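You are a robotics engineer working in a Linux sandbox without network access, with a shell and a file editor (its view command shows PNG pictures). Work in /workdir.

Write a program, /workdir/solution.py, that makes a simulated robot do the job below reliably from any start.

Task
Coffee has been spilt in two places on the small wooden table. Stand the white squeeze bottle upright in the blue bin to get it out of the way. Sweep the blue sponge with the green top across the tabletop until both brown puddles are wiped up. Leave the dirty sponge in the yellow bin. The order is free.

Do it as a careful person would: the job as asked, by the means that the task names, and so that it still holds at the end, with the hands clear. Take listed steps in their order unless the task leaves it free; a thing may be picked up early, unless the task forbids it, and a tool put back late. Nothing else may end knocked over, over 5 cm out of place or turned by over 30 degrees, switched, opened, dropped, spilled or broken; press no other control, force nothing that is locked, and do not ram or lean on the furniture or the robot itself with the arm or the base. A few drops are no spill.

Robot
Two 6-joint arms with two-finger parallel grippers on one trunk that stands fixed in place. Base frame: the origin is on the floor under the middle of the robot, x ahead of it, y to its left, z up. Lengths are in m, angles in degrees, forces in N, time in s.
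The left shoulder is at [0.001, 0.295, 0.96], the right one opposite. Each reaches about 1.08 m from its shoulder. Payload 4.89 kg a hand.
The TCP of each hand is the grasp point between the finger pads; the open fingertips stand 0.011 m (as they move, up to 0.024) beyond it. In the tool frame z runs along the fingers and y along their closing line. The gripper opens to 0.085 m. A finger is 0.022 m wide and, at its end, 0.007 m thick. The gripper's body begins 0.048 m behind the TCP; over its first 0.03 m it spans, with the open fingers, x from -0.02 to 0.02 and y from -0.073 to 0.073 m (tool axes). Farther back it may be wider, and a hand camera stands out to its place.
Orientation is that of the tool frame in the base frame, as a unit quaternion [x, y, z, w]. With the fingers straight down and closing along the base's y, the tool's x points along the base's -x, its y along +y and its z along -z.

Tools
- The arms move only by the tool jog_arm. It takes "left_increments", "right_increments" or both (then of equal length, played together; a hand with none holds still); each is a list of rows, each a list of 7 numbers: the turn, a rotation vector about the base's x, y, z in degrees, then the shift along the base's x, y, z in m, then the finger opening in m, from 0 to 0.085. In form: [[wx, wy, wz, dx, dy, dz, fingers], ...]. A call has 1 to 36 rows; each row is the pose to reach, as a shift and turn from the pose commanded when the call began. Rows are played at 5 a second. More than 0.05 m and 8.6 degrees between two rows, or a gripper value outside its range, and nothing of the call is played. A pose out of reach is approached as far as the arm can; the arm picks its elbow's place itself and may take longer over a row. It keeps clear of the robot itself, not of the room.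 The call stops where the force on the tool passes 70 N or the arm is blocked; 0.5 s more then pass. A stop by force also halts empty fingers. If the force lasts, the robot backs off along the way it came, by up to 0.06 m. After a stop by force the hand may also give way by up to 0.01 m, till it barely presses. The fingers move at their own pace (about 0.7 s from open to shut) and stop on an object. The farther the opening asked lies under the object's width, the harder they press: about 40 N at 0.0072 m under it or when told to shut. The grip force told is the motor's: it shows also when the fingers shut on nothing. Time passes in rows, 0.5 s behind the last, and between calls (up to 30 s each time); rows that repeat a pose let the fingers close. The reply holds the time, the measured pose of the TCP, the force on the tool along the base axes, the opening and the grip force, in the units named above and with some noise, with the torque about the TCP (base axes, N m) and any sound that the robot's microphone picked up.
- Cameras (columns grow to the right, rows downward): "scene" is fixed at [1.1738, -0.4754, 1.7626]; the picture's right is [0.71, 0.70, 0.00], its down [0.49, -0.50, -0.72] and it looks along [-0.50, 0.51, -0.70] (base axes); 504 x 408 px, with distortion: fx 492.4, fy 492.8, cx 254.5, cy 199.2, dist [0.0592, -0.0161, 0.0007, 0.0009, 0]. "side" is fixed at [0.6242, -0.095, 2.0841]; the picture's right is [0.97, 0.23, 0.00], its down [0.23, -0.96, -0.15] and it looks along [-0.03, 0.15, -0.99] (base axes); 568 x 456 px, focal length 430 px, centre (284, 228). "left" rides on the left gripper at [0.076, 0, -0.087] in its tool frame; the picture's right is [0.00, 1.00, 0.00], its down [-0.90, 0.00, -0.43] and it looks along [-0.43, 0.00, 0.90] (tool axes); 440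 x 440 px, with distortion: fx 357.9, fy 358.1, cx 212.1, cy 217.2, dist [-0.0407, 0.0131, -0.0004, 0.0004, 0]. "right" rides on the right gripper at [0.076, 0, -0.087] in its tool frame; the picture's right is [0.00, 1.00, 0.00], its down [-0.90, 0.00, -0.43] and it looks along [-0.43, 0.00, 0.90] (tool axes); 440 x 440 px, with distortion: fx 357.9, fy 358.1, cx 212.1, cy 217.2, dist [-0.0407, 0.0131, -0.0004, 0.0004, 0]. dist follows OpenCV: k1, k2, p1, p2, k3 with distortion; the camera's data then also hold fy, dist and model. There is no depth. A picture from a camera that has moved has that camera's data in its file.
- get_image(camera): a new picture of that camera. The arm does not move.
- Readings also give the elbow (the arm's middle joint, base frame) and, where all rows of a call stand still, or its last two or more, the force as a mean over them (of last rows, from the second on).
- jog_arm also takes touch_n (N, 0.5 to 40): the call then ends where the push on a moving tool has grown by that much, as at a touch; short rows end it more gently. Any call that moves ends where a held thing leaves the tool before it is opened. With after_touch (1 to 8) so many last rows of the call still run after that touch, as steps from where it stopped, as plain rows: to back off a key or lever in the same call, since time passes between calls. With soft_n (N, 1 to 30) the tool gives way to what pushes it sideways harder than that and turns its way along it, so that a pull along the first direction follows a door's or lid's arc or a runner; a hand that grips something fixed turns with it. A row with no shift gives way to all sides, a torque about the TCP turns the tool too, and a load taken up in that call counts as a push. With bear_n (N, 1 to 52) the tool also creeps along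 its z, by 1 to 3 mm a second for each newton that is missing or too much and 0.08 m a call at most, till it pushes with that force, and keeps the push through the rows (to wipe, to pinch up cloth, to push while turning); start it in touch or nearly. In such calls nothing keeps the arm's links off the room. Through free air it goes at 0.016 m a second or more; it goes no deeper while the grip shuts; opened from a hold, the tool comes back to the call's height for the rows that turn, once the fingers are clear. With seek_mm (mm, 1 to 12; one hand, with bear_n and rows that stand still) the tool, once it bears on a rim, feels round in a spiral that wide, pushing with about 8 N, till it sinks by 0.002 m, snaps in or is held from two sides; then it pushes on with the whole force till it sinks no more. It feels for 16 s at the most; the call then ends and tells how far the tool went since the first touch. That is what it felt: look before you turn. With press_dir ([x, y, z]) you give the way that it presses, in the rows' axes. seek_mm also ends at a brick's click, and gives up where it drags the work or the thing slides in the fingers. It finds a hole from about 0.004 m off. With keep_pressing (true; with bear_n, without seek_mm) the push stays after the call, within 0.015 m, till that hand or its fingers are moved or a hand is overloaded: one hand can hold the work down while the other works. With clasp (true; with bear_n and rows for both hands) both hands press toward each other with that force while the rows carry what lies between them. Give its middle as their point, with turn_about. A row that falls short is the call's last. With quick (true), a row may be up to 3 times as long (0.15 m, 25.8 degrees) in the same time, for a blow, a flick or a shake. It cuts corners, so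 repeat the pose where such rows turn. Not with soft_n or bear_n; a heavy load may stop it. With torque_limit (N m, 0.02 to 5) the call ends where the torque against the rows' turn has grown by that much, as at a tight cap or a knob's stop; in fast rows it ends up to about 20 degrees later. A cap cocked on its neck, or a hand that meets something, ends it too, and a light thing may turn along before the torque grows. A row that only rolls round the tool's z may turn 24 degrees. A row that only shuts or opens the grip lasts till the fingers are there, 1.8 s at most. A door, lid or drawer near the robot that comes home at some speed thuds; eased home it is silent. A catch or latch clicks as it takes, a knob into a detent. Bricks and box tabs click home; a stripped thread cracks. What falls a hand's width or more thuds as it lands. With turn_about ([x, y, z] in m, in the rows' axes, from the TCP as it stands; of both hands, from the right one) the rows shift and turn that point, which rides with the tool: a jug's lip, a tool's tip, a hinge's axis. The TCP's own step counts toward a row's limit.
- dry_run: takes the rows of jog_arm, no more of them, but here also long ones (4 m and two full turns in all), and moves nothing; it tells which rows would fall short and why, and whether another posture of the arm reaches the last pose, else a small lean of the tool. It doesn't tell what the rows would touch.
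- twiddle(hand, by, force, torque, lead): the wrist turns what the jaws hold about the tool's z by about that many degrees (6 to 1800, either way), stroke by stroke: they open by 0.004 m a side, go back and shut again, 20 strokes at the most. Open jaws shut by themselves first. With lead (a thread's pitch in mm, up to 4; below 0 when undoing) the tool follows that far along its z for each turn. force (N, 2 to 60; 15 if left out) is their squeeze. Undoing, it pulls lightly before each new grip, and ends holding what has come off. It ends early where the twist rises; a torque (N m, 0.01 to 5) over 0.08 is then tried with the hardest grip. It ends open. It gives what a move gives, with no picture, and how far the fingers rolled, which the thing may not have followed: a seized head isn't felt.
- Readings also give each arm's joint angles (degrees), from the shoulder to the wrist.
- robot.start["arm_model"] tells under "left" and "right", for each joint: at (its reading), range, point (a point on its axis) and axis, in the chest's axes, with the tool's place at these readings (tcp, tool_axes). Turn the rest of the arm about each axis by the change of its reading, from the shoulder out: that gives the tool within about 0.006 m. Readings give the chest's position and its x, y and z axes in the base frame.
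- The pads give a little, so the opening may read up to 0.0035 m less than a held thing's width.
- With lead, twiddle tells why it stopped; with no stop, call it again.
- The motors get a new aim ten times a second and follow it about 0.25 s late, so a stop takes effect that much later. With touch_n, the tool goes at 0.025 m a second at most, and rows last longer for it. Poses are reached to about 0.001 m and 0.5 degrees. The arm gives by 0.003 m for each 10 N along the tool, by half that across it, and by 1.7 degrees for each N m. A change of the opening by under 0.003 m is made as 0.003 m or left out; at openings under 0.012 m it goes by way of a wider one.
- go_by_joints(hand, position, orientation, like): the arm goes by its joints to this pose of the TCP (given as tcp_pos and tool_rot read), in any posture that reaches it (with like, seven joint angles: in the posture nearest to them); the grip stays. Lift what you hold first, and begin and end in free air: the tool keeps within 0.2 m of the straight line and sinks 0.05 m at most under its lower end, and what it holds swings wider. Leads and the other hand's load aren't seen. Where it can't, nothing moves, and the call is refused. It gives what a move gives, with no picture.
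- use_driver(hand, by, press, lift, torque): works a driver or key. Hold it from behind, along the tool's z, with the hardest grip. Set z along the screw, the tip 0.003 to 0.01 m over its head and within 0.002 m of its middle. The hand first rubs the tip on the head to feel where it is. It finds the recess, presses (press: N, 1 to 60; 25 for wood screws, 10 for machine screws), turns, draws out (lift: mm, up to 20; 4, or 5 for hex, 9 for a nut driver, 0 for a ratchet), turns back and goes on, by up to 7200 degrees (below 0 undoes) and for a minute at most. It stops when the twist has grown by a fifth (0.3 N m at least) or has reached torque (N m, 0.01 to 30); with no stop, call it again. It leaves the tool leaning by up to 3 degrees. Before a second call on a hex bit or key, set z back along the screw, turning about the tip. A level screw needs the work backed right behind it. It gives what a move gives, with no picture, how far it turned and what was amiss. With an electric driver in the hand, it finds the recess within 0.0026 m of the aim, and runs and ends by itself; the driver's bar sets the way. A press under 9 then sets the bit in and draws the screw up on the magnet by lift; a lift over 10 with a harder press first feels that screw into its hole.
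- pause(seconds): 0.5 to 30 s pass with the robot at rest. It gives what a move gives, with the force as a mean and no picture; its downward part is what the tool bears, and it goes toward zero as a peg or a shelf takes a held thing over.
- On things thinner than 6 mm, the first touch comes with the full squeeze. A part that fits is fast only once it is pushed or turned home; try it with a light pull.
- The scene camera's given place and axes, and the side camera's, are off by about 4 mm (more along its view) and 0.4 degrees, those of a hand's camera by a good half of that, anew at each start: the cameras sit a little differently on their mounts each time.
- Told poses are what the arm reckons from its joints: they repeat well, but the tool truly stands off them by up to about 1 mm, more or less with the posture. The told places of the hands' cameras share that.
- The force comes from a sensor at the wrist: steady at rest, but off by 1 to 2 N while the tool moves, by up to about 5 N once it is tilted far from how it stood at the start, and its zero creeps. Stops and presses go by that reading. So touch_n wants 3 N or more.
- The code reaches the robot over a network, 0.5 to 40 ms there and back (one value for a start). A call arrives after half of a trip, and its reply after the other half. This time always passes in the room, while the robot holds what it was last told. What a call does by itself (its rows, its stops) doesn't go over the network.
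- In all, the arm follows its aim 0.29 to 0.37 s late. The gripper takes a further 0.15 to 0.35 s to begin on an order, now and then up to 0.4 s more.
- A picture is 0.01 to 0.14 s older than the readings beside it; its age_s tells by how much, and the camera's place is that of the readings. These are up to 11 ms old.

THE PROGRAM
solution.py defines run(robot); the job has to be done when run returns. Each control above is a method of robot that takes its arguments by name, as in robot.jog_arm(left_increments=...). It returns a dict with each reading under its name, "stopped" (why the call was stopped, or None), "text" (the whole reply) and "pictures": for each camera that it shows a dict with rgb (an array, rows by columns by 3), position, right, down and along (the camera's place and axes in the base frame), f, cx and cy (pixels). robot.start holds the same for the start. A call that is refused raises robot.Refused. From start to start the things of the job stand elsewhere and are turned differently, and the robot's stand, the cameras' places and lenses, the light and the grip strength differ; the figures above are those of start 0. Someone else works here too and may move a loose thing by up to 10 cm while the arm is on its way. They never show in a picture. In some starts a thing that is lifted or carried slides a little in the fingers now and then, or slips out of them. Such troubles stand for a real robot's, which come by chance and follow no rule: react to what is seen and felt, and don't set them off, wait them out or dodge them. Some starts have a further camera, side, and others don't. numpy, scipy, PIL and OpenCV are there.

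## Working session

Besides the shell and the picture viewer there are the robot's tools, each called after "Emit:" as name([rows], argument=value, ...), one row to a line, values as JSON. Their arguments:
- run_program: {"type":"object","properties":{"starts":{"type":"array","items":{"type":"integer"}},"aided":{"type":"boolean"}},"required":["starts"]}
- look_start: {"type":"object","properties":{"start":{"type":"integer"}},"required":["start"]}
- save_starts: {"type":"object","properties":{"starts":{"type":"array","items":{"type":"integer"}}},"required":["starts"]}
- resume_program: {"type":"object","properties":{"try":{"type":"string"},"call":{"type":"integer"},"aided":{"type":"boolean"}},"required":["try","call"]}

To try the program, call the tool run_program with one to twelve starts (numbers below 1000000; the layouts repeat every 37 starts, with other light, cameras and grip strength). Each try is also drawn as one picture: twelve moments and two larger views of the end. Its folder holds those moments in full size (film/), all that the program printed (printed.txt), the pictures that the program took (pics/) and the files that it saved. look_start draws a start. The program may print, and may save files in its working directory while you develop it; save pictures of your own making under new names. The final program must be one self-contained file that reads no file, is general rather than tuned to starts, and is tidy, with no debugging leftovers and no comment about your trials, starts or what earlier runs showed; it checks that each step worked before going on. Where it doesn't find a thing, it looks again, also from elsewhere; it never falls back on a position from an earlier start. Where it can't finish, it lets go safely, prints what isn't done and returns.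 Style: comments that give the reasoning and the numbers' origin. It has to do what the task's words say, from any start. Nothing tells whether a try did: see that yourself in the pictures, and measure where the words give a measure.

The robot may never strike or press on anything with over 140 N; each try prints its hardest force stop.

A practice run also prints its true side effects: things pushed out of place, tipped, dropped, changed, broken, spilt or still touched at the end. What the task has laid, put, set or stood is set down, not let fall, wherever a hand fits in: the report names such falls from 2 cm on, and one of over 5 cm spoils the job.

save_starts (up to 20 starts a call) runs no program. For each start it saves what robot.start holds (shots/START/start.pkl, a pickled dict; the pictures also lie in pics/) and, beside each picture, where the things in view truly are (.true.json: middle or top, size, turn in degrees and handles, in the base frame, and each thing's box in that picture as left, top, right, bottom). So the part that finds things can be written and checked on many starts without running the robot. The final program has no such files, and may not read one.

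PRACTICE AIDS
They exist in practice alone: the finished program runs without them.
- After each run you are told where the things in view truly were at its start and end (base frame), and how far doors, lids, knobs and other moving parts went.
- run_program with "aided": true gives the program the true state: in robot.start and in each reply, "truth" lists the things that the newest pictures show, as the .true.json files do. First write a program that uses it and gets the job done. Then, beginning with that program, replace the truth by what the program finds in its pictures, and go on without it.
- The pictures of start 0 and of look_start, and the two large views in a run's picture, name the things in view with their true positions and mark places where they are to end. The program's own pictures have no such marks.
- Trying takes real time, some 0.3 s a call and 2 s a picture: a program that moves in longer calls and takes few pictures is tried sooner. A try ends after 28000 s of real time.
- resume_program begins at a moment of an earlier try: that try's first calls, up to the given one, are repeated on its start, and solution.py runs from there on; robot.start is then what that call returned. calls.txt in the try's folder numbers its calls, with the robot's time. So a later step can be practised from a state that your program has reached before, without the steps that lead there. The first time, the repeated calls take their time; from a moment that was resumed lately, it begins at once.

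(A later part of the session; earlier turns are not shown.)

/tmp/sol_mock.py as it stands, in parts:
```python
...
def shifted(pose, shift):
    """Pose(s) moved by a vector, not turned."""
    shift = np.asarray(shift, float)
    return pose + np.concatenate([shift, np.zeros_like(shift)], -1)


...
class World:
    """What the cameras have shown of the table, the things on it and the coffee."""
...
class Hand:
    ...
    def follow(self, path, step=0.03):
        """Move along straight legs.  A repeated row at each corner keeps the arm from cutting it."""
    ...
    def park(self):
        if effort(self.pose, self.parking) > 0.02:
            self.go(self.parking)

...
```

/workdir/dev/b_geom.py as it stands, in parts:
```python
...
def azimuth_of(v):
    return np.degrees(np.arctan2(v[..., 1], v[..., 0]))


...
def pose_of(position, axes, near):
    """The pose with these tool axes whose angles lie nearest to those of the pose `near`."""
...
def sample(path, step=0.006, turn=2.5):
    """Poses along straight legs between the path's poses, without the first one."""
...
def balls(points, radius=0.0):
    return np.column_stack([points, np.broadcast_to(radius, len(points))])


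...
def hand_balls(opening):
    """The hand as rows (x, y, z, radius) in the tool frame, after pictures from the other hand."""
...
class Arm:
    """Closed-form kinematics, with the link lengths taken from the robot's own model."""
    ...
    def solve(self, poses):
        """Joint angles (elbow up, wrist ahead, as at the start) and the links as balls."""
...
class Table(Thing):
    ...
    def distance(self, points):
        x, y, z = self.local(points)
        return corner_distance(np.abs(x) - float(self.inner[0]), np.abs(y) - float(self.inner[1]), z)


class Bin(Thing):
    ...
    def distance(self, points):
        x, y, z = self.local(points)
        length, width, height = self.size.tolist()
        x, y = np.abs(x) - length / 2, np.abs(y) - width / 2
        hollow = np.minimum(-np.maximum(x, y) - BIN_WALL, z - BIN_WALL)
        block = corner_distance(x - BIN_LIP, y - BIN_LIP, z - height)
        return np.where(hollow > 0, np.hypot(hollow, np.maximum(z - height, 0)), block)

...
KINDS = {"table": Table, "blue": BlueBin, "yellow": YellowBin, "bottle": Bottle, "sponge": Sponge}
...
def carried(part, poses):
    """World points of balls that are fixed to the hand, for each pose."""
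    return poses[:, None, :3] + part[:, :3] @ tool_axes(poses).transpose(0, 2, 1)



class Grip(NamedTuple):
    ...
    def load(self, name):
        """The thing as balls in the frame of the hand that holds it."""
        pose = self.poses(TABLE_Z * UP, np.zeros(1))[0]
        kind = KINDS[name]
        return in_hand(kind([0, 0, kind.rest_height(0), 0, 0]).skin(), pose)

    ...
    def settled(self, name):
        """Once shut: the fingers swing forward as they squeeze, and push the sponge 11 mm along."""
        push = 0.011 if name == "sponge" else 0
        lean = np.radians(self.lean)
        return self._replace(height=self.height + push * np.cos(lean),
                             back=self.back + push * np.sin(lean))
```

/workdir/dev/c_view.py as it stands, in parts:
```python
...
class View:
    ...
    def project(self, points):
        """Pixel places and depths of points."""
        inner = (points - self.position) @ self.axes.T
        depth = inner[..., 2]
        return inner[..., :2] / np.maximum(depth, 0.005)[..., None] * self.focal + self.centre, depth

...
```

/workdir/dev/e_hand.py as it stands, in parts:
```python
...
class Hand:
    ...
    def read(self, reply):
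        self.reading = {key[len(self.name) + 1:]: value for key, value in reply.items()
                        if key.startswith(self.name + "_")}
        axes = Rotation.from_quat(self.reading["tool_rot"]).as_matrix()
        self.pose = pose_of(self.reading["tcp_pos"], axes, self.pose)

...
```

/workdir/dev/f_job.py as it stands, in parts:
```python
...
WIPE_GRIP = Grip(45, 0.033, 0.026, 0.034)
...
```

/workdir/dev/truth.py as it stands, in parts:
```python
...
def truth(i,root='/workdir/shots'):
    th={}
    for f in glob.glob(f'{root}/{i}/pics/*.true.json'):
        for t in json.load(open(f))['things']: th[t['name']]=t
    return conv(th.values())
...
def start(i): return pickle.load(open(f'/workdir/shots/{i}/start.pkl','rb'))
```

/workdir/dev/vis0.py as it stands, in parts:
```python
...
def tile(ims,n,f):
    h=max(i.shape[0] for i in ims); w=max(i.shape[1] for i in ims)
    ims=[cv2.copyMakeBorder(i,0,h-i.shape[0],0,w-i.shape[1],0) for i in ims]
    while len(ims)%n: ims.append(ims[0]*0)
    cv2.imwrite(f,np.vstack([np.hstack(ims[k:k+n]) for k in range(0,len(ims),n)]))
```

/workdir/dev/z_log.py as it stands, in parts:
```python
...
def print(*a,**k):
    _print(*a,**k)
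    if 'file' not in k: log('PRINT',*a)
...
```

```bash
cd /workdir/runs && python - <<'E'
import cv2,numpy as np
a=[cv2.imread(f'013_start32/film/{n}.png') for n in ('07_80s','08_100s')]
print(a[0].shape)
b=[cv2.imread(f'013_start28/film/{n}') for n in sorted(__import__('os').listdir('013_start28/film'))[4:6]]
cv2.imwrite('/workdir/dev/v.png',cv2.resize(np.vstack([np.hstack(a),np.hstack(b)]),None,fx=1.4,fy=1.4))
E
grep -nE "TRUE parts|TRUE squ|Trouble|sweep|STOP|go " 013_start26/log.txt | cut -c1-170 | sed -n '14,70p'
```

```text
(400, 640, 3)
36:  61.9 #34 > go right [0.36, -0.47, 1.28, 180.0, 0.0, 0.0]
39:  72.8 #39 > go left [0.845, 0.331, 1.055, 320.0, 25.0, 0.0]
42:  76.7 #43 > go right [0.574, -0.209, 1.018, 103.725, 45.0, 0.0]
43:  76.7 #43 > go left [0.36, 0.47, 1.28, 180.0, 0.0, 0.0]
46:  99.4 #52 > sweep right [0.686, 0.016, 0.941, 45.0, 45.0, 0.0] [0.758, 0.088, 0.941, 45.0, 45.0, 0.0]
47:  99.4 #52 > go right [0.686, 0.016, 0.971, 45.0, 45.0, 0.0]
49: 109.8 #55 > sweep right [0.677, 0.042, 0.941, 45.0, 45.0, 0.0] [0.775, 0.139, 0.941, 45.0, 45.0, 0.0]
50: 109.8 #55 > go right [0.677, 0.042, 0.971, 45.0, 45.0, 0.0]
52: 119.1 #58 > sweep right [0.698, -0.005, 0.941, 45.0, 45.0, 0.0] [0.749, 0.046, 0.941, 45.0, 45.0, 0.0]
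53: 119.1 #58 > go right [0.698, -0.005, 0.971, 45.0, 45.0, 0.0]
55: 127.8 #61 > sweep right [0.681, 0.19, 0.941, 330.0, 45.0, 0.0] [0.811, 0.115, 0.941, 330.0, 45.0, 0.0]
56: 127.8 #61 > go right [0.681, 0.19, 0.971, 330.0, 45.0, 0.0]
58: 149.1 #65 > sweep right [0.731, 0.18, 0.941, 330.0, 45.0, 0.0] [0.809, 0.135, 0.941, 330.0, 45.0, 0.0]
59: 149.1 #65 > go right [0.731, 0.18, 0.971, 330.0, 45.0, 0.0]
61: 157.6 #68 > sweep right [0.733, 0.123, 0.941, 330.0, 45.0, 0.0] [0.795, 0.087, 0.941, 330.0, 45.0, 0.0]
62: 157.6 #68 > go right [0.733, 0.123, 0.971, 330.0, 45.0, 0.0]
65: 165.4 #71 > go right [0.658, 0.039, 1.212, 320.0, 0.0, 0.0]
69: 168.4 #75 > go right [0.719, 0.098, 1.052, 220.0, -25.0, 0.0]
72: 173.3 #79 > sweep right [0.849, 0.191, 0.941, 60.0, 45.0, 0.0] [0.876, 0.238, 0.941, 60.0, 45.0, 0.0]
73: 173.3 #79 > go right [0.849, 0.191, 0.971, 60.0, 45.0, 0.0]
75: 186.8 #82 PRINT Trouble: the sponge does not meet the table where it should
78: 186.8 #82 > go right [0.623, 0.044, 1.006, 60.0, 60.0, 0.0]
79: 187.9 #83 STOP stopped in row 3 (right hand): the arm was blocked (forearm on something outside); the commanded pose is now the measured one
80: 187.9 #83 PRINT Trouble: the right arm was stopped: stopped in row 3 (right hand): the arm was blocked (forearm on something outside); the commanded pose is now the m
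83: 187.9 #83 > go right [0.623, 0.044, 1.006, 60.0, 60.0, 0.0]
84: 191.0 #85    TRUE squeeze bottle [0.699, -0.259, 1.004] -139.0 0
85: 191.0 #85    TRUE parts bin [0.707, -0.255, 0.955] -117.0 0
88: 191.0 #87 > sweep right [0.855, 0.179, 0.941, 60.0, 45.0, 0.0] [0.879, 0.221, 0.941, 60.0, 45.0, 0.0]
89: 191.0 #87 > go right [0.855, 0.179, 0.971, 60.0, 45.0, 0.0]
90: 198.5 #89 STOP stopped in row 14 (right hand): the arm was blocked (forearm on something outside); the commanded pose is now the measured one
92: 201.2 #90 > sweep right [0.863, 0.169, 0.941, 45.0, 45.0, 0.0] [0.906, 0.211, 0.941, 45.0, 45.0, 0.0]
93: 201.2 #90 > go right [0.863, 0.169, 0.971, 45.0, 45.0, 0.0]
95: 206.2 #92 PRINT Trouble: the sponge does not meet the table where it should
98: 206.2 #92 > go right [0.623, 0.044, 1.006, 60.0, 60.0, 0.0]
99: 209.6 #93 PRINT Trouble: the right arm fell short of its goal
102: 209.6 #93 > go right [0.623, 0.044, 1.006, 60.0, 60.0, 0.0]
103: 210.8 #95    TRUE squeeze bottle [0.702, -0.282, 1.004] -133.0 0
104: 210.8 #95    TRUE parts bin [0.715, -0.27, 0.955] -108.0 0
107: 210.8 #97 > sweep right [0.835, 0.174, 0.941, 60.0, 45.0, 0.0] [0.874, 0.241, 0.941, 60.0, 45.0, 0.0]
108: 210.8 #97 > go right [0.835, 0.174, 0.971, 60.0, 45.0, 0.0]
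110: 217.8 #99 PRINT Trouble: the sponge does not meet the table where it should
114: 217.8 #99 > go right [0.962, -0.036, 1.071, 43.082, 35.0, 10.0]
118: 221.9 #103 > go right [0.962, -0.036, 1.071, 43.082, 35.0, 10.0]
120: 230.7 #105 > let_go right 0.068
123: 236.2 #110 > let_go right
124: 239.1 #111 > go right [0.36, -0.47, 1.28, 180.0, 0.0, 0.0]
```

View /workdir/dev/v.png

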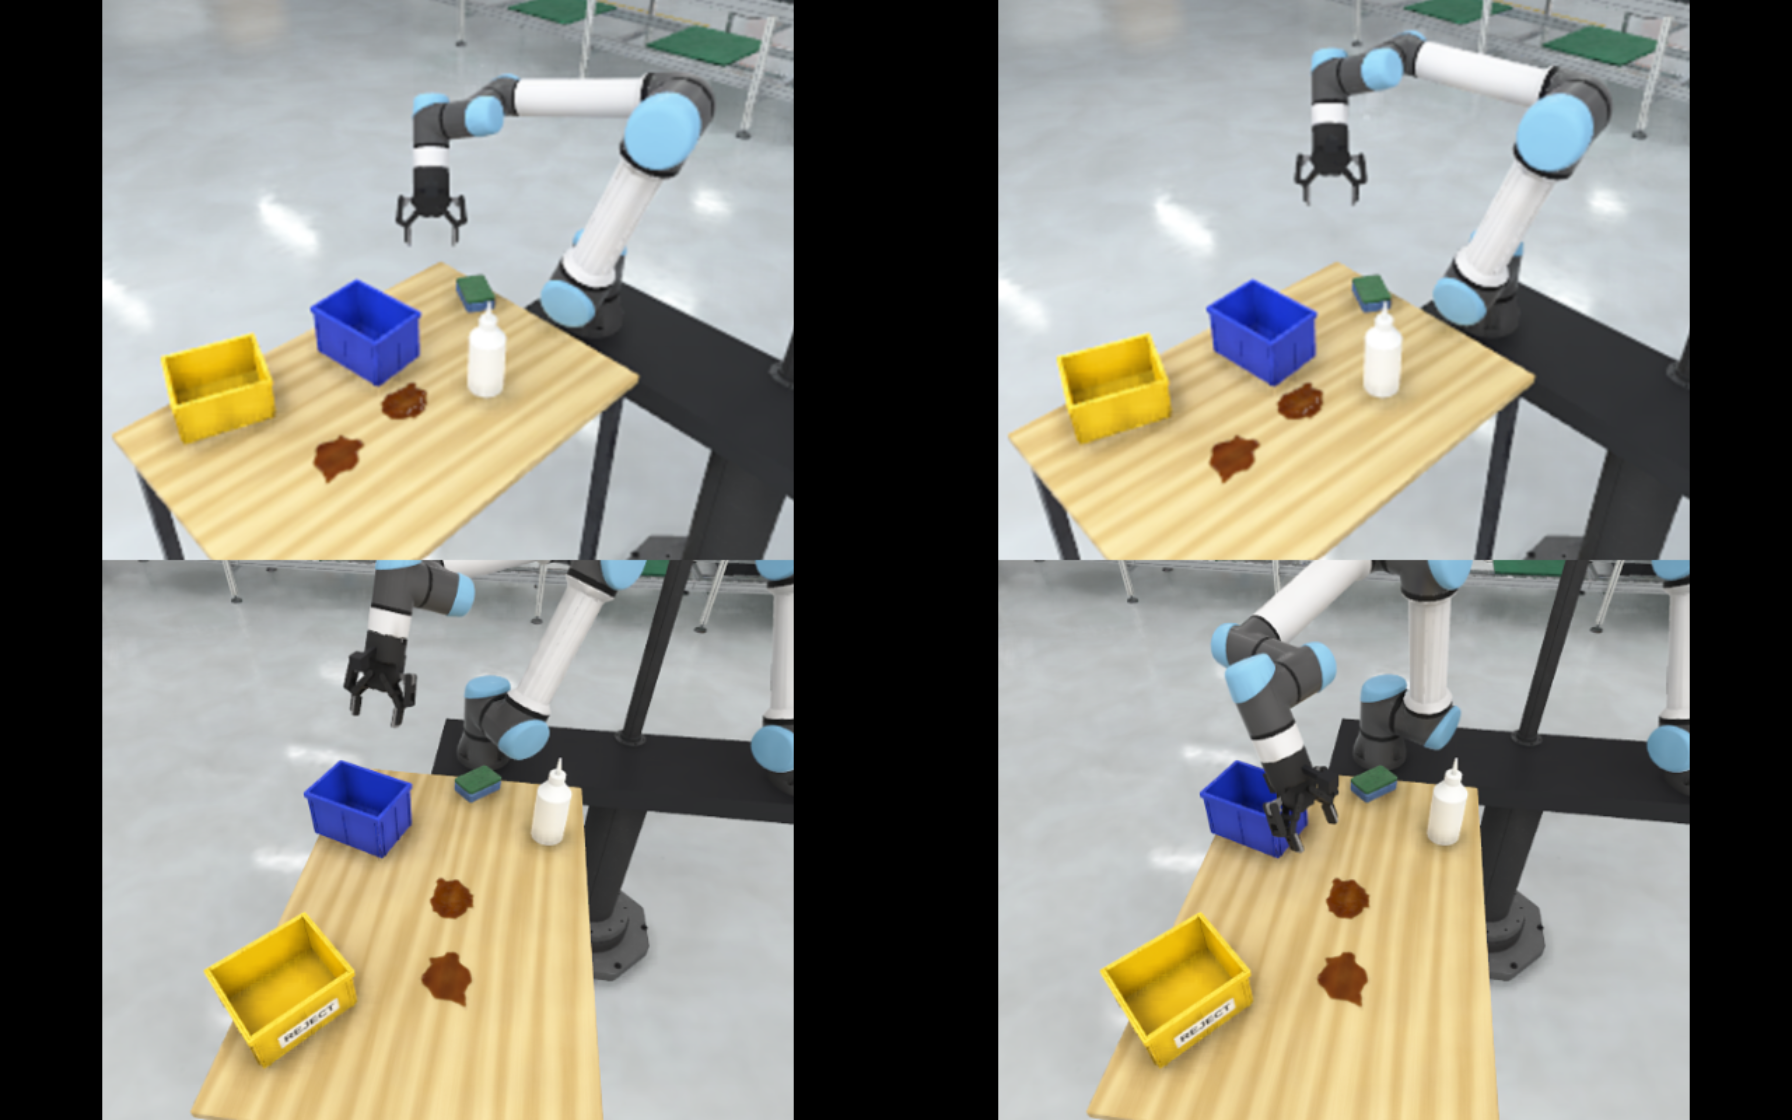

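```bash
cd /workdir/dev && cat truth.py vis0.py | head -60; ls ../runs/013_start26/pics | grep png | tr '\n' ' '; grep -nE "TRUE parts" ../runs/013_start{28,32}/log.txt | cut -c1-120; grep -nE "go |TRUE parts|Trouble|sweep" ../runs/013_start28/log.txt | cut -c1-150 | sed -n '17,42p'
```

```text
import json,glob,pickle,numpy as np
def truth(i,root='/workdir/shots'):
    th={}
    for f in glob.glob(f'{root}/{i}/pics/*.true.json'):
        for t in json.load(open(f))['things']: th[t['name']]=t
    return conv(th.values())
def conv(things):
    o={}
    for t in things:
        c=t['centre']
        if t['name']=='sponge':
            k=np.array(t['corners']); e=[k[1]-k[0],k[2]-k[1]]; e=max(e,key=lambda v:np.hypot(*v[:2]))
            o['sponge']=np.array([c[0],c[1],c[2],np.degrees(np.arctan2(e[1],e[0])),0])
        else:
            n={'squeeze bottle':'bottle','parts bin':'blue','reject cell bin':'yellow'}[t['name']]
            o[n]=np.array([c[0],c[1],0.9,t['yaw'],t['tilt']])
    return o
def start(i): return pickle.load(open(f'/workdir/shots/{i}/start.pkl','rb'))
import numpy as np, cv2, json, pickle
def project(c,P):
    d=np.asarray(P)-np.asarray(c['position']); Z=d@np.asarray(c['along']); x=d@np.asarray(c['right'])/Z; y=d@np.asarray(c['down'])/Z
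    k1,k2,p1,p2,k3=c.get('dist',[0]*5); r=x*x+y*y; g=1+k1*r+k2*r*r+k3*r**3
    return np.stack([c['f']*(x*g+2*p1*x*y+p2*(r+2*x*x))+c['cx'],c.get('fy',c['f'])*(y*g+p1*(r+2*y*y)+2*p2*x*y)+c['cy']],-1)
def load(f):
    c=json.load(open(f+'.json')); c['rgb']=cv2.imread(f+'.png')[:,:,::-1].copy(); return c
def rect(c,o,a,b,ra,rb,res=0.0004,grid=0.01,gam=1.):
    A=np.arange(ra[0],ra[1],res); B=np.arange(rb[1],rb[0],-res)
    P=np.array(o)+A[None,:,None]*np.array(a)+B[:,None,None]*np.array(b)
    uv=project(c,P).astype(np.float32)
    im=cv2.remap(c['rgb'][:,:,::-1].copy(),uv[...,0],uv[...,1],cv2.INTER_CUBIC)
    im=(255*(im/255.)**gam).astype(np.uint8)
    ov=im.copy()
    if grid:
      for k in range(int(np.ceil(ra[0]/grid)),int(ra[1]/grid)+1):
        x=int((k*grid-ra[0])/res); cv2.line(ov,(x,0),(x,len(B)),(0,0,255) if k%5==0 else (0,200,0),1)
        if k%2==0: cv2.putText(im,str(round(k*grid*1000)),(x-10,12),0,.4,(255,0,0),1); cv2.putText(ov,str(round(k*grid*1000)),(x-10,12),0,.4,(255,0,0),1)
      for k in range(int(np.ceil(rb[0]/grid)),int(rb[1]/grid)+1):
        y=int((rb[1]-k*grid)/res); cv2.line(ov,(0,y),(len(A),y),(0,0,255) if k%5==0 else (0,200,0),1)
        if k%2==0: cv2.putText(im,str(round(k*grid*1000)),(0,y+4),0,.4,(255,0,0),1); cv2.putText(ov,str(round(k*grid*1000)),(0,y+4),0,.4,(255,0,0),1)
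    return cv2.addWeighted(im,.65,ov,.35,0)
def tile(ims,n,f):
    h=max(i.shape[0] for i in ims); w=max(i.shape[1] for i in ims)
    ims=[cv2.copyMakeBorder(i,0,h-i.shape[0],0,w-i.shape[1],0) for i in ims]
    while len(ims)%n: ims.append(ims[0]*0)
    cv2.imwrite(f,np.vstack([np.hstack(ims[k:k+n]) for k in range(0,len(ims),n)]))
000_left.png 000_right.png 000_scene.png 000_side.png 007_scene.png 008_side.png 009_left.png 011_scene.png 012_side.png 013_left.png 022_scene.png 023_side.png 024_left.png 032_scene.png 033_side.png 034_left.png 040_scene.png 041_side.png 042_right.png 046_scene.png 047_side.png 048_left.png 050_scene.png 051_side.png 052_left.png 056_scene.png 057_side.png 058_right.png 092_scene.png 093_side.png 094_right.png 096_scene.png 097_side.png 098_right.png 105_scene.png 106_side.png 107_right.png 116_scene.png 117_side.png 118_right.png 123_scene.png 124_side.png 125_right.png 131_scene.png 132_side.png 133_right.png 137_scene.png 138_side.png ../runs/013_start28/log.txt:8:  10.8 #4    TRUE parts bin [0.512, -0.641, 0.955] -109.0 0
../runs/013_start28/log.txt:111: 181.2 #102    TRUE parts bin [0.565, -0.599, 0.955] -101.0 0
../runs/013_start32/log.txt:8:  10.4 #4    TRUE parts bin [0.52, -0.64, 0.955] 98.0 0
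50:  45.4 #36 > go right [0.388, -0.281, 1.091, 20.0, 55.0, 0.0]
51:  48.1 #37 PRINT Trouble: the right arm fell short of its goal
53:  48.1 #37 > let_go right
58:  52.6 #42 > go right [0.437, -0.613, 1.134, -20.0, 25.0, 0.0]
62:  55.6 #46 > go right [0.388, -0.281, 1.091, 20.0, 55.0, 0.0]
63:  58.4 #47 PRINT Trouble: the right arm fell short of its goal
65:  58.4 #47 > let_go right
69:  62.8 #52 > go right [0.813, -0.658, 1.267, 0.0, 25.0, 0.0]
72:  67.3 #56 > go right [0.667, -0.487, 1.054, 60.0, 25.0, 0.0]
75:  70.8 #60 > go right [0.818, -0.439, 1.054, 40.0, 25.0, 0.0]
78:  73.3 #64 > go right [0.394, -0.463, 1.044, 133.95, 45.0, 0.0]
81:  90.1 #72 > sweep right [0.764, -0.506, 0.941, 135.0, 45.0, 0.0] [0.666, -0.408, 0.941, 135.0, 45.0, 0.0]
82:  90.1 #72 > go right [0.764, -0.506, 0.971, 135.0, 45.0, 0.0]
84: 103.3 #75 > sweep right [0.745, -0.533, 0.941, 135.0, 45.0, 0.0] [0.644, -0.431, 0.941, 135.0, 45.0, 0.0]
85: 103.3 #75 > go right [0.745, -0.533, 0.971, 135.0, 45.0, 0.0]
87: 112.7 #78 > sweep right [0.778, -0.475, 0.941, 135.0, 45.0, 0.0] [0.693, -0.39, 0.941, 135.0, 45.0, 0.0]
88: 112.7 #78 > go right [0.778, -0.475, 0.971, 135.0, 45.0, 0.0]
90: 121.7 #81 > sweep right [0.709, -0.518, 0.941, 135.0, 45.0, 0.0] [0.649, -0.459, 0.941, 135.0, 45.0, 0.0]
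91: 121.7 #81 > go right [0.709, -0.518, 0.971, 135.0, 45.0, 0.0]
94: 130.3 #84 > go right [0.596, -0.693, 1.081, 100.0, 45.0, 0.0]
97: 134.7 #88 > sweep right [0.757, -0.511, 0.941, 45.0, 45.0, 0.0] [0.88, -0.388, 0.941, 45.0, 45.0, 0.0]
98: 134.7 #88 > go right [0.757, -0.511, 0.971, 45.0, 45.0, 0.0]
100: 149.2 #91 > sweep right [0.739, -0.484, 0.941, 45.0, 45.0, 0.0] [0.845, -0.378, 0.941, 45.0, 45.0, 0.0]
101: 149.2 #91 > go right [0.739, -0.484, 0.971, 45.0, 45.0, 0.0]
103: 160.0 #94 > sweep right [0.792, -0.521, 0.941, 45.0, 45.0, 0.0] [0.89, -0.424, 0.941, 45.0, 45.0, 0.0]
104: 160.0 #94 > go right [0.792, -0.521, 0.971, 45.0, 45.0, 0.0]
```

```bash
cd /workdir/dev && cat > ov.py <<'E'
"""overlay arm model: ov.py RUN/START picno(hand pic) ..."""
import sys,glob; sys.path.insert(0,'/workdir/dev')
exec(''.join(open('/workdir/dev/'+f).read() for f in('a_head.py','b_geom.py','c_view.py','d_world.py','e_hand.py')))
import vis0, truth
ims=[]
for arg in sys.argv[1:]:
    run,n=arg.split(':'); n=int(n); st=int(run.split('start')[1]); d=f'/workdir/runs/{run}/pics/'
    f=glob.glob(d+f'{n:03d}_*.png')[0][:-4]; hand=f.split('_')[-1]; c=vis0.load(f); c0=vis0.load(d+'000_'+hand); s=truth.start(st%37)
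    A0=Rotation.from_quat(s[hand+'_tool_rot']).as_matrix(); E0=np.array([c0[k] for k in('right','down','along')]); eye=(c0['position']-np.array(s[hand+'_tcp_pos']))@A0
    E=np.array([c[k] for k in('right','down','along')]); A=E.T@(E0@A0); p=np.array(c['position'])-A@eye
    pose=pose_of(p,A,np.array([0,0,0,azimuth_of(A[:,0]),30,0.])); arm=Arm(s,hand); j,l,r=arm.solve(pose[None]); print(pose.round(3),j.round(0))
    for g in (f'{n-2:03d}_scene',f'{n-1:03d}_side'):
        c=vis0.load(d+g); K=2; im=cv2.resize(c['rgb'][:,:,::-1],None,fx=K,fy=K,interpolation=cv2.INTER_CUBIC); m=np.zeros(im.shape[:2],np.uint8)
        hb=hand_balls(.034); B=np.concatenate([balls(l[0],r),balls(carried(hb,pose[None])[0],hb[:,3])])
        for b in B:
            z=(b[:3]-c['position'])@c['along']
            if z>.1: cv2.circle(m,tuple(((vis0.project(c,b[:3])+.5)*K).astype(int).tolist()),max(2,int(K*c['f']*b[3]/z)),1,-1)
        cv2.drawContours(im,cv2.findContours(m,cv2.RETR_LIST,cv2.CHAIN_APPROX_NONE)[0],-1,(0,0,255),1); ims.append(im[:820,:1000])
vis0.tile(ims,2,'/workdir/dev/v.png')
E
python ov.py 013_start26:107 013_start26:118
```

```text
[6.2400e-01 4.2000e-02 1.0040e+00 6.0221e+01 5.9588e+01 7.7000e-02] [[ 17.  27. 110. 189.  54. 155.]]
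[6.2400e-01 4.2000e-02 1.0050e+00 5.9927e+01 6.0426e+01 1.2900e-01] [[ 17.  28. 110. 190.  54. 155.]]
```

View /workdir/dev/v.png

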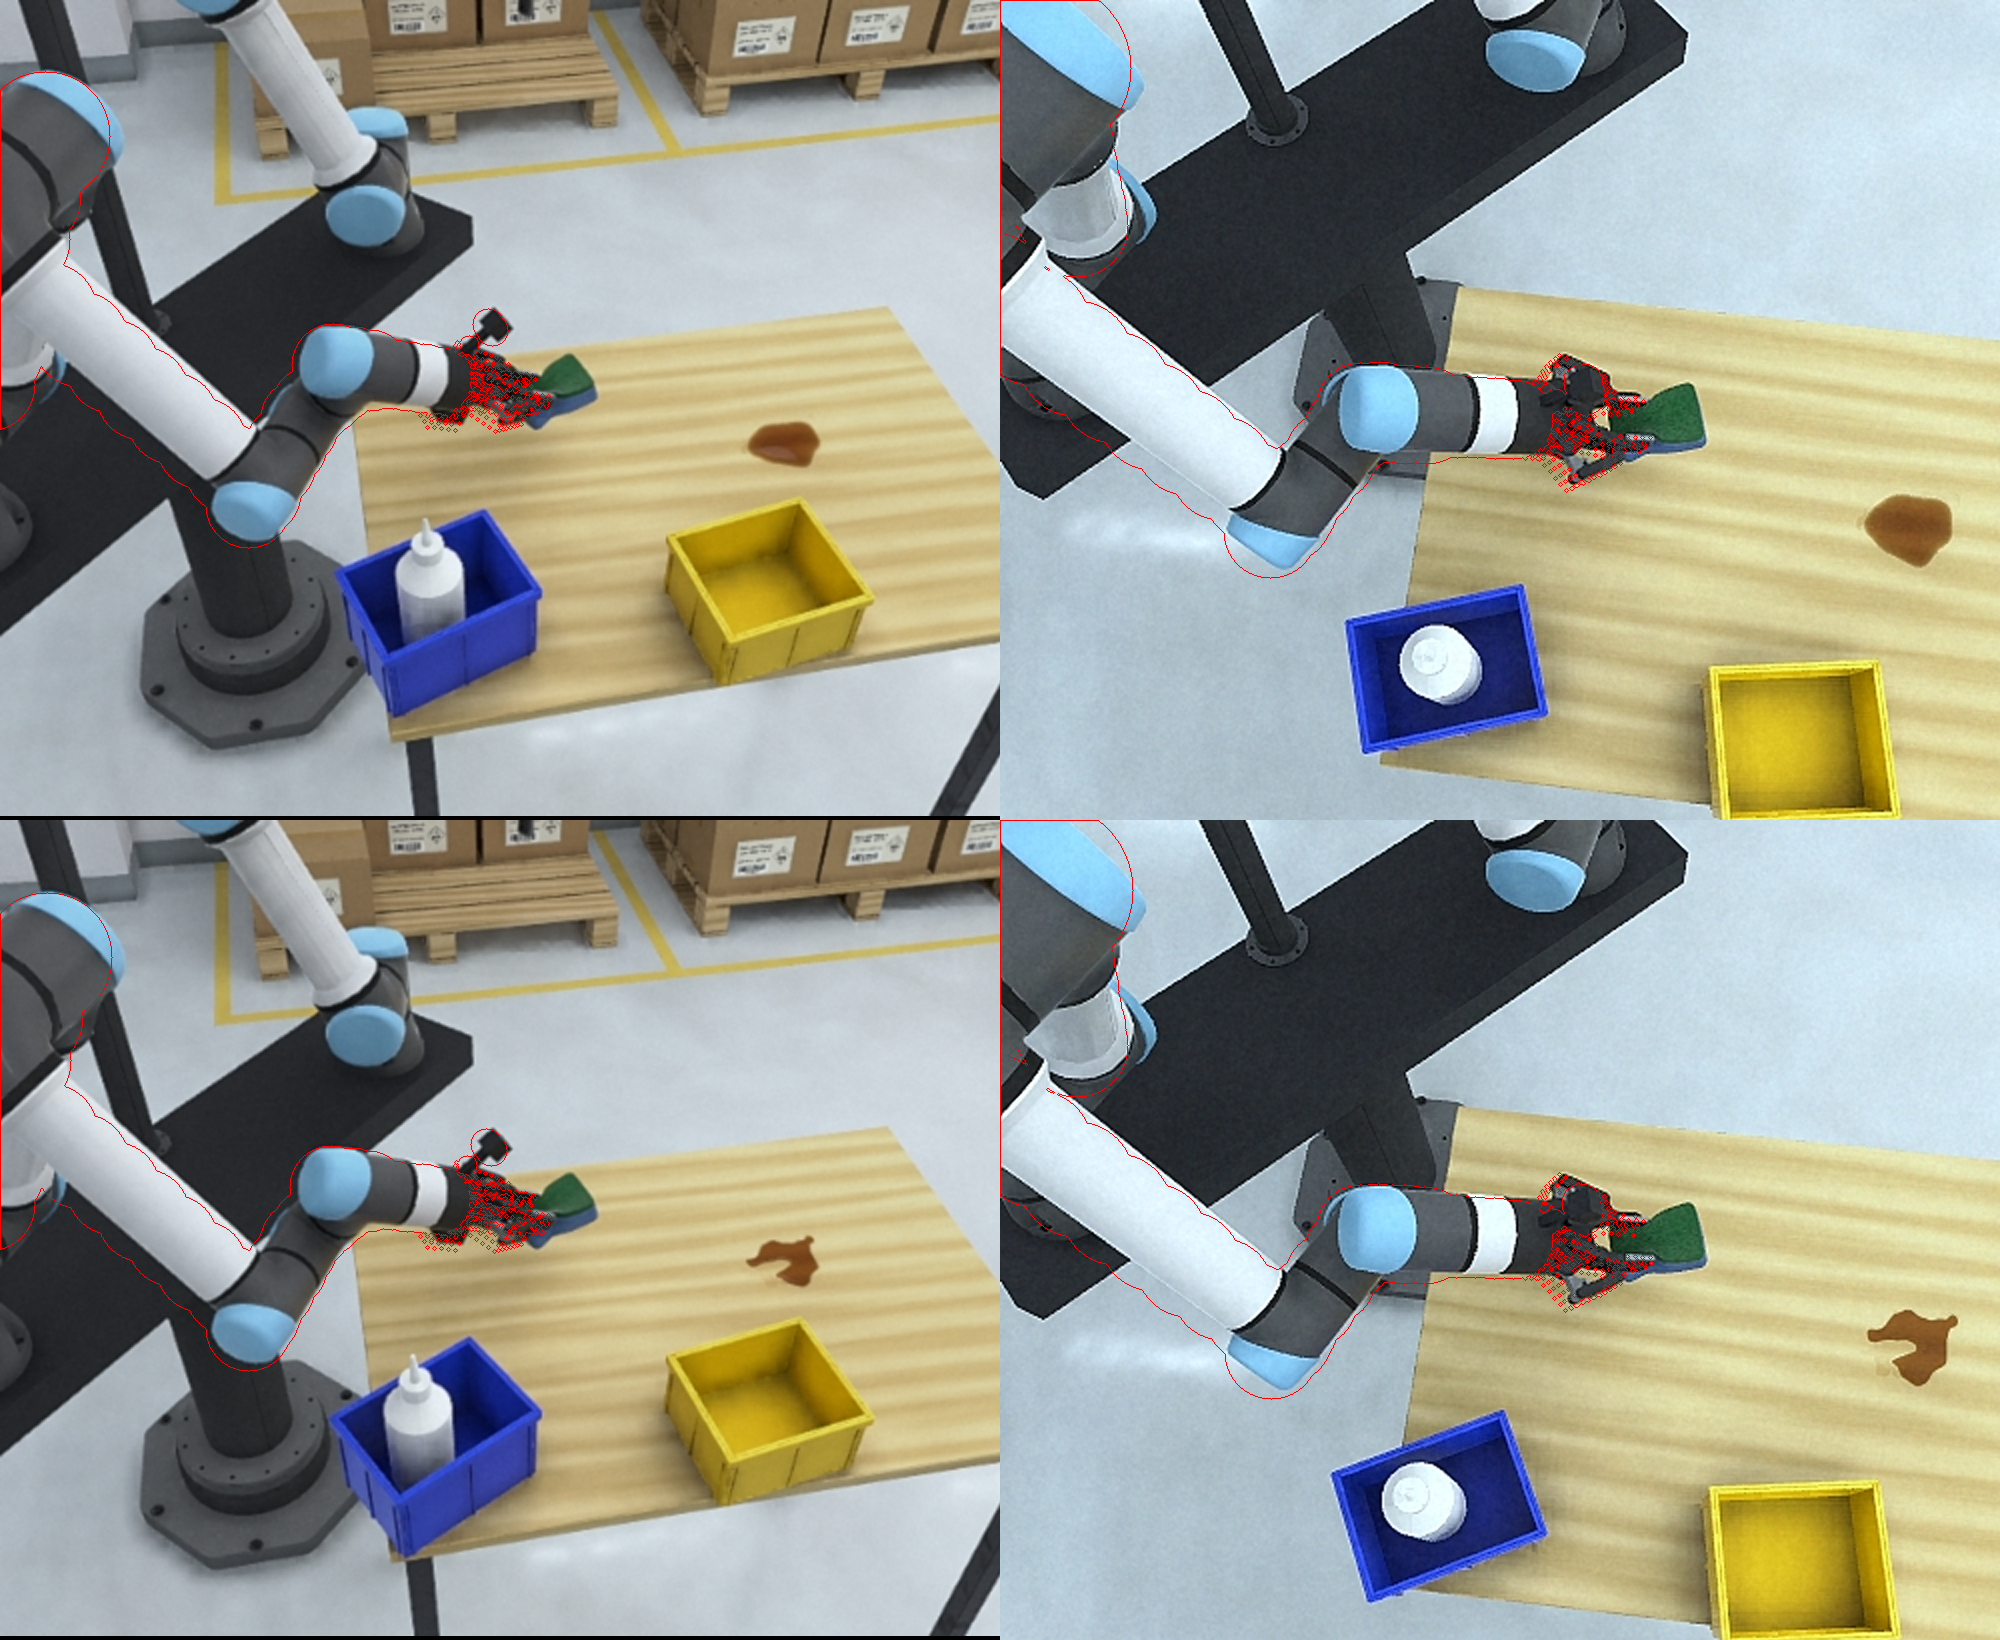

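```bash
cd /workdir/dev && sed -n 64,112p ../runs/013_start26/log.txt | grep -E "feel_to|LOOK" | cut -c1-250; cat > t_8.py <<'E'
import sys,time; sys.path.insert(0,'/workdir/dev')
exec(''.join(open('/workdir/dev/'+f).read() for f in('a_head.py','b_geom.py','c_view.py','d_world.py','e_hand.py','f_job.py')))
from truth import *
body=WIPE_GRIP.settled('sponge').body('sponge')
def chk(i,name,*path,place=None):
    T=truth(i); B=KINDS[name](T[name] if place is None else place); arm=Arm(start(i),'right')
    P=sample([np.array(a,float) for a in path]); d=B.distance(carried(body,P))-body[:,3]; i_,j=np.unravel_index(d.argmin(),d.shape)
    J,l,r=arm.solve(P); e=B.distance(l)-r; a,b=np.unravel_index(e.argmin(),e.shape)
    print(i,name,'hand',d.min().round(3),'arm',e.min().round(3),'at',a,len(P),'ball',b,(l[a,b]).round(3),J[a].round(0))
if __name__=='__main__':
  o=[45,45,0]
  chk(8,'blue',[.687,-.065,.938]+o,[.768,.016,.938]+o); chk(8,'blue',[.673,-.034,.938]+o,[.753,.047,.938]+o); chk(8,'blue',[.752,-.045,.938]+o,[.786,-.011,.938]+o)
  for a,b in (([0.686,0.016],[0.758,0.088]),([0.677,0.042],[0.775,0.139]),([0.698,-0.005],[0.749,0.046])): chk(26,'blue',a+[.938]+o,b+[.938]+o)
  chk(26,'blue',[0.849,0.191,.971,60,45,0],[0.849,0.191,.931,60,45,0]); chk(26,'blue',[0.849,0.191,.931,60,45,0],[0.623,0.044,1.006,60,60,0])
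  chk(26,'bottle',[0.849,0.191,.931,60,45,0],[0.623,0.044,1.006,60,60,0],place=[.72,-.25,.904,0,0])
  chk(26,'yellow',[0.849,0.191,.931,60,45,0],[0.623,0.044,1.006,60,60,0])
  for a,b in (([0.757,-0.511],[0.88,-0.388]),([0.739,-0.484],[0.845,-0.378]),([0.792,-0.521],[0.89,-0.424])): chk(28,'blue',a+[.938]+o,b+[.938]+o)
  o=[105,45,0]
  for a,b in (([0.835,-0.287],[0.788,-0.114]),([0.801,-0.284],[0.76,-0.133]),([0.785,-0.257],[0.76,-0.164])): chk(25,'yellow',a+[.938]+o,b+[.938]+o)
E
python t_8.py
```

```text
 168.4 #75 LOOK ['scene', 'side', 'right'] {'sponge': None} coffee 865 (0.2)
 173.3 #79 LOOK ['scene', 'side', 'right'] {} coffee 886 (0.2)
 186.8 #82 feel_to right [0.849, 0.191, 0.931, 60.0, 45.0, 0.0] -> False (0.0)
 191.0 #87 LOOK ['scene', 'side', 'right'] {'bottle': '[0.701, -0.258, 0.9, -0.362, 0.0]', 'blue': '[0.705, -0.253, 0.9, 63.075, 0.0]'} coffee 950 (0.2)
 198.5 #89 feel_to right [0.855, 0.179, 0.931, 60.0, 45.0, 0.0] -> True (0.0)
 206.2 #92 feel_to right [0.863, 0.169, 0.931, 45.0, 45.0, 0.0] -> False (0.0)
 210.8 #97 LOOK ['scene', 'side', 'right'] {'bottle': '[0.704, -0.281, 0.9, -0.362, 0.0]', 'blue': '[0.714, -0.268, 0.9, 71.775, 0.0]'} coffee 754 (0.2)
 217.8 #99 feel_to right [0.835, 0.174, 0.931, 60.0, 45.0, 0.0] -> False (0.0)
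8 blue hand 0.009 arm 0.007 at 19 20 ball 21 [ 0.613 -0.255  1.043] [ 17.  40.  89. 170.  70. 159.]
8 blue hand 0.041 arm 0.003 at 18 19 ball 22 [ 0.614 -0.244  1.042] [ 20.  40.  88. 170.  72. 161.]
8 blue hand 0.007 arm 0.004 at 8 9 ball 24 [ 0.613 -0.24   1.044] [ 14.  40.  88. 169.  69. 157.]
26 blue hand 0.071 arm 0.005 at 16 17 ball 22 [ 0.629 -0.203  1.041] [ 23.  43.  83. 169.  74. 164.]
26 blue hand 0.098 arm 0.004 at 22 23 ball 22 [ 0.656 -0.152  1.04 ] [ 26.  48.  73. 164.  77. 166.]
26 blue hand 0.049 arm 0.004 at 12 13 ball 22 [ 0.61  -0.245  1.042] [ 20.  40.  89. 171.  72. 162.]
26 blue hand 0.187 arm -0.004 at 6 7 ball 20 [ 0.713 -0.126  1.051] [ 24.  63.  44. 146.  66. 153.]
26 blue hand 0.11 arm -0.017 at 7 47 ball 21 [ 0.705 -0.141  1.041] [ 23.  55.  60. 156.  64. 153.]
26 bottle hand 0.154 arm -0.002 at 14 47 ball 22 [ 0.676 -0.186  1.043] [ 23.  49.  71. 163.  62. 154.]
26 yellow hand 0.086 arm 0.099 at 0 47 ball 21 [ 0.742 -0.115  1.039] [ 24.  62.  46. 147.  65. 153.]
28 blue hand 0.051 arm 0.015 at 21 29 ball 21 [ 0.594 -0.63   1.072] [-21.  37.  89. 147.  50. 122.]
28 blue hand 0.037 arm 0.01 at 24 25 ball 21 [ 0.595 -0.597  1.068] [-18.  36.  91. 151.  51. 125.]
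28 blue hand 0.083 arm 0.021 at 12 23 ball 21 [ 0.583 -0.668  1.077] [-25.  37.  87. 143.  48. 117.]
25 yellow hand 0.14 arm 0.135 at 29 30 ball 19 [ 0.662 -0.415  1.158] [ 0. 46. 63. 94. 47. 70.]
25 yellow hand 0.11 arm 0.125 at 26 27 ball 28 [ 0.684 -0.296  1.142] [-1. 41. 70. 96. 47. 68.]
25 yellow hand 0.106 arm 0.128 at 16 17 ball 28 [ 0.685 -0.322  1.147] [-3. 41. 71. 94. 48. 65.]
```

```bash
cd /workdir && cat > solution.py <<'E'
def run(robot):
    s=robot.start
    print({k:v for k,v in s.items() if k.startswith('right') and ('joint a' in k or 'tcp' in k or 'reach' in k or 'force' in k)}, s['stopped'])
E
sed -n 84,102p runs/013_start28/calls.txt | tr '\n' ';'; ls runs/013_start28/film; sed -n 94,112p runs/013_start28/log.txt | cut -c1-140
```

```text
84 130.3 s jog_arm;85 134.7 s jog_arm;86 134.7 s get_image;87 134.7 s get_image;88 134.8 s get_image;89 141.1 s jog_arm;90 144.2 s jog_arm;91 149.2 s jog_arm;92 152.2 s jog_arm;93 155.3 s jog_arm;94 160.0 s jog_arm;95 162.0 s jog_arm;96 165.1 s jog_arm;97 169.5 s jog_arm;98 171.6 s jog_arm;99 174.8 s jog_arm;100 178.2 s jog_arm;101 181.2 s jog_arm;102 181.2 s get_image;00_0s.png
01_21s.png
02_32s.png
03_45s.png
04_56s.png
05_71s.png
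06_79s.png
07_113s.png
08_135s.png
09_172s.png
10_187s.png
11_209s.png
 130.3 #84 > go right [0.596, -0.693, 1.081, 100.0, 45.0, 0.0]
 134.7 #86    TRUE sponge [0.592, -0.665, 1.055] None None
 134.7 #88 LOOK ['scene', 'side', 'right'] {'sponge': None} coffee 878 (0.3)
 134.7 #88 > sweep right [0.757, -0.511, 0.941, 45.0, 45.0, 0.0] [0.88, -0.388, 0.941, 45.0, 45.0, 0.0]
 134.7 #88 > go right [0.757, -0.511, 0.971, 45.0, 45.0, 0.0]
 144.2 #90 feel_to right [0.757, -0.511, 0.931, 45.0, 45.0, 0.0] -> True (0.0)
 149.2 #91 > sweep right [0.739, -0.484, 0.941, 45.0, 45.0, 0.0] [0.845, -0.378, 0.941, 45.0, 45.0, 0.0]
 149.2 #91 > go right [0.739, -0.484, 0.971, 45.0, 45.0, 0.0]
 155.3 #93 feel_to right [0.739, -0.484, 0.931, 45.0, 45.0, 0.0] -> True (0.0)
 160.0 #94 > sweep right [0.792, -0.521, 0.941, 45.0, 45.0, 0.0] [0.89, -0.424, 0.941, 45.0, 45.0, 0.0]
 160.0 #94 > go right [0.792, -0.521, 0.971, 45.0, 45.0, 0.0]
 165.1 #96 feel_to right [0.792, -0.521, 0.931, 45.0, 45.0, 0.0] -> True (0.0)
 169.5 #97 > sweep right [0.741, -0.47, 0.941, 45.0, 45.0, 0.0] [0.797, -0.415, 0.941, 45.0, 45.0, 0.0]
 169.5 #97 > go right [0.741, -0.47, 0.971, 45.0, 45.0, 0.0]
 174.8 #99 feel_to right [0.741, -0.47, 0.931, 45.0, 45.0, 0.0] -> True (0.0)
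 178.2 #100 > look_at right <(3633, 3)>
 178.2 #100 > go right [0.52, -0.399, 1.007, 20.0, 60.0, 0.0]
 181.2 #102    TRUE parts bin [0.565, -0.599, 0.955] -101.0 0
 181.2 #102    TRUE sponge [0.552, -0.388, 0.988] None None
```

Emit:
resume_program(try="013_start28", call=90)

```text
start 28: the program ran to its end; ended at 144 s after 0 calls; force stops 0; side effects: bench sponge is still touched; picture: runs/015_start28/film.png
truly, at the start (base frame, m): squeeze bottle middle [0.479, -0.25, 1.0], turned 18.0 degrees; parts bin middle [0.512, -0.641, 0.955], turned -109.0 degrees; sponge middle [0.342, -0.412, 0.916]; reject cell bin middle [0.926, -0.652, 0.945], turned 139.0 degrees
truly, at the end (base frame, m): squeeze bottle middle [0.479, -0.25, 1.0], turned 18.0 degrees; parts bin middle [0.512, -0.641, 0.955], turned -109.0 degrees; sponge middle [0.778, -0.492, 0.917]; reject cell bin middle [0.926, -0.652, 0.945], turned 139.0 degrees
{'right_tcp_pos': [0.758, -0.5115, 0.9411], 'right_ft_force': [0.0, -1.1, 2.4], 'right_grip_force': 6.1, 'right_joint angles': [-32.7, 27.5, 0.0, 101.0, 140.2, 46.6, 106.8]} stopped in row 13 (right hand): the force on the tool changed by as much as was asked; the commanded pose now lies on the row's line, as far along as the tool got
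```

Emit:
resume_program(try="013_start28", call=91)

```text
start 28: the program ran to its end; ended at 149 s after 0 calls; force stops 0; side effects: bench sponge is still touched; picture: runs/016_start28/film.png
truly, at the start (base frame, m): squeeze bottle middle [0.479, -0.25, 1.0], turned 18.0 degrees; parts bin middle [0.512, -0.641, 0.955], turned -109.0 degrees; sponge middle [0.342, -0.412, 0.916]; reject cell bin middle [0.926, -0.652, 0.945], turned 139.0 degrees
truly, at the end (base frame, m): squeeze bottle middle [0.479, -0.25, 1.0], turned 18.0 degrees; parts bin middle [0.542, -0.61, 0.955], turned -103.0 degrees; sponge middle [0.9, -0.368, 0.945]; reject cell bin middle [0.926, -0.652, 0.945], turned 139.0 degrees
{'right_tcp_pos': [0.8794, -0.3877, 0.9703], 'right_ft_force': [0.0, -1.3, -0.1], 'right_grip_force': 5.4, 'right_joint angles': [-18.2, 37.7, 0.0, 82.5, 144.9, 50.7, 126.0]} None
```

Emit:
resume_program(try="013_start28", call=94)

```text
start 28: the program ran to its end; ended at 160 s after 0 calls; force stops 0; side effects: laser bin was pushed out of place; bench sponge is still touched; picture: runs/017_start28/film.png
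truly, at the start (base frame, m): squeeze bottle middle [0.479, -0.25, 1.0], turned 18.0 degrees; parts bin middle [0.512, -0.641, 0.955], turned -109.0 degrees; sponge middle [0.342, -0.412, 0.916]; reject cell bin middle [0.926, -0.652, 0.945], turned 139.0 degrees
truly, at the end (base frame, m): squeeze bottle middle [0.479, -0.25, 1.0], turned 18.0 degrees; parts bin middle [0.565, -0.599, 0.955], turned -101.0 degrees; sponge middle [0.865, -0.358, 0.944]; reject cell bin middle [0.926, -0.652, 0.945], turned 139.0 degrees
{'right_tcp_pos': [0.8445, -0.3778, 0.9702], 'right_ft_force': [-0.1, -1.6, -0.6], 'right_grip_force': 5.4, 'right_joint angles': [-18.4, 33.6, 0.0, 89.5, 147.1, 50.6, 125.3]} None
```

```bash
cd /workdir/dev && cat > x2.py <<'E'

def run(robot):
    w=World(robot); L,h=w.hands; L.park()
    for x,y,head,lean in ((0.85,-0.3,0,90),(1.0,-0.3,0,90),(1.1,-0.27,10,90)):
        pose=np.array([x,y,1.3,head,lean,0.])
        j,l,r=h.arm.solve(pose[None]); pose[2]-=l[0,21,2]-0.995
        try: h.go(pose)
        except Trouble as t: print(t); continue
        for k in range(30):
            z=h.pose[2]; goal=shifted(h.pose,-.002*UP); s=h.jog(np.tile(goal,(2,1)))
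            j,l,r=h.arm.solve(h.pose[None])
            if s or h.pose[2]-goal[2]>.0008:
                print('contact',k,s,(h.pose[2]-goal[2]).round(4),'end',l[0,21].round(4),'incl',(j[0,1]+j[0,2]-90).round(1),h.reading['joint angles'],j.round(1)); break
        else: print('none',l[0,21])
        h.follow([shifted(h.pose,.08*UP)])
    h.park()
    d=robot.dry_run(right_increments=[[0,0,0,0,0,.01,.085]]); print({k:v for k,v in d.items()})
    d=robot.dry_run(right_increments=[[0,0,0,0,0,.01,.085],[0,0,0,-.3,0.4,0,.085],[0,0,0,0,0,.01,.085]]); print({k:v for k,v in d.items()})
E
cp ../solution.py /tmp/peek.py
```

```text
(no output)
```

Emit:
resume_program(try="013_start32", call=66)

```text
start 32: the program ran to its end; ended at 80 s after 0 calls; force stops 0; side effects: bench sponge was laid on the spill, not wiped over it; picture: runs/018_start32/film.png
truly, at the start (base frame, m): squeeze bottle middle [0.491, -0.353, 1.0], turned 100.0 degrees; parts bin middle [0.52, -0.64, 0.955], turned 98.0 degrees; sponge middle [0.303, -0.564, 0.916]; reject cell bin middle [0.874, -0.655, 0.945], turned -20.0 degrees
truly, at the end (base frame, m): squeeze bottle middle [0.491, -0.353, 1.0], turned 100.0 degrees; parts bin middle [0.589, -0.585, 0.955], turned 96.0 degrees; sponge middle [0.303, -0.564, 0.916]; reject cell bin middle [0.874, -0.655, 0.945], turned -20.0 degrees
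{'right_tcp_pos': [0.3813, -0.6201, 1.0615], 'right_ft_force': [-0.3, 0.1, -0.5], 'right_grip_force': 0.0, 'right_joint angles': [-73.3, -17.6, 0.0, 118.1, 82.0, 61.3, 54.7]} stopped in row 18 (right hand): the arm was blocked; the commanded pose is now the measured one
```

```bash
cd /workdir/dev && cat a_head.py b_geom.py c_view.py d_world.py e_hand.py x2.py > ../solution.py
```

```text
(no output)
```

Emit:
run_program(starts=[28], aided=true)

```text
start 28: the program ran to its end; ended at 13 s after 4 calls; force stops 0; side effects: bench sponge was laid on the spill, not wiped over it; picture: runs/019_start28/film.png
truly, at the start (base frame, m): squeeze bottle middle [0.479, -0.25, 1.0], turned 18.0 degrees; parts bin middle [0.512, -0.641, 0.955], turned -109.0 degrees; sponge middle [0.342, -0.412, 0.916]; reject cell bin middle [0.926, -0.652, 0.945], turned 139.0 degrees
truly, at the end (base frame, m): squeeze bottle middle [0.479, -0.25, 1.0], turned 18.0 degrees; parts bin middle [0.512, -0.641, 0.955], turned -109.0 degrees; sponge middle [0.342, -0.412, 0.916]; reject cell bin middle [0.926, -0.652, 0.945], turned 139.0 degrees
the right arm has no free way to its goal
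the right arm has no free way to its goal
the right arm has no free way to its goal
{'stopped': None, 'text': 'every row is in reach', 'every row is in reach': '', 'truth': [{'name': 'squeeze bottle', 'centre': [0.479, -0.25, 1.0], 'size': [0.068, 0.068, 0.2], 'yaw': 18.0, 'tilt': 0, 'foot_top_z': [0.9, 1.1]}, {'name': 'parts bin', 'centre': [0.512, -0.641, 0.955], 'size': [0.17, 0.12, 0.11], 'yaw': -109.0, 'tilt': 0, 'foot_top_z': [0.9, 1.01]}, {'name': 'sponge', 'centre': [0.342, -0.412, 0.916], 'corners': [[0.352, -0.465, 0.929], [0.395, -0.423, 0.903], [0.332, -0.359, 0.903], [0.289, -0.401, 0.929]], 'top_z': 0.932}, {'name': 'reject cell bin', 'centre': [0.926, -0.652, 0.945], 'size': [0.16, 0.14, 0.09], 'yaw': 139.0, 'tilt': 0, 'foot_top_z': [0.9, 0.99]}], 'pictures': {}}
{'stopped': None, 'text': 'every row is in reach', 'every row is in reach': '', 'truth': [{'name': 'squeeze bottle', 'centre': [0.479, -0.25, 1.0], 'size': [0.068, 0.068, 0.2], 'yaw': 18.0, 'tilt': 0, 'foot_top_z': [0.9, 1.1]}, {'name': 'parts bin', 'centre': [0.512, -0.641, 0.955], 'size': [0.17, 0.12, 0.11], 'yaw': -109.0, 'tilt': 0, 'foot_top_z': [0.9, 1.01]}, {'name': 'sponge', 'centre': [0.342, -0.412, 0.916], 'corners': [[0.352, -0.465, 0.929], [0.395, -0.423, 0.903], [0.332, -0.359, 0.903], [0.289, -0.401, 0.929]], 'top_z': 0.932}, {'name': 'reject cell bin', 'centre': [0.926, -0.652, 0.945], 'size': [0.16, 0.14, 0.09], 'yaw': 139.0, 'tilt': 0, 'foot_top_z': [0.9, 0.99]}], 'pictures': {}}
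```

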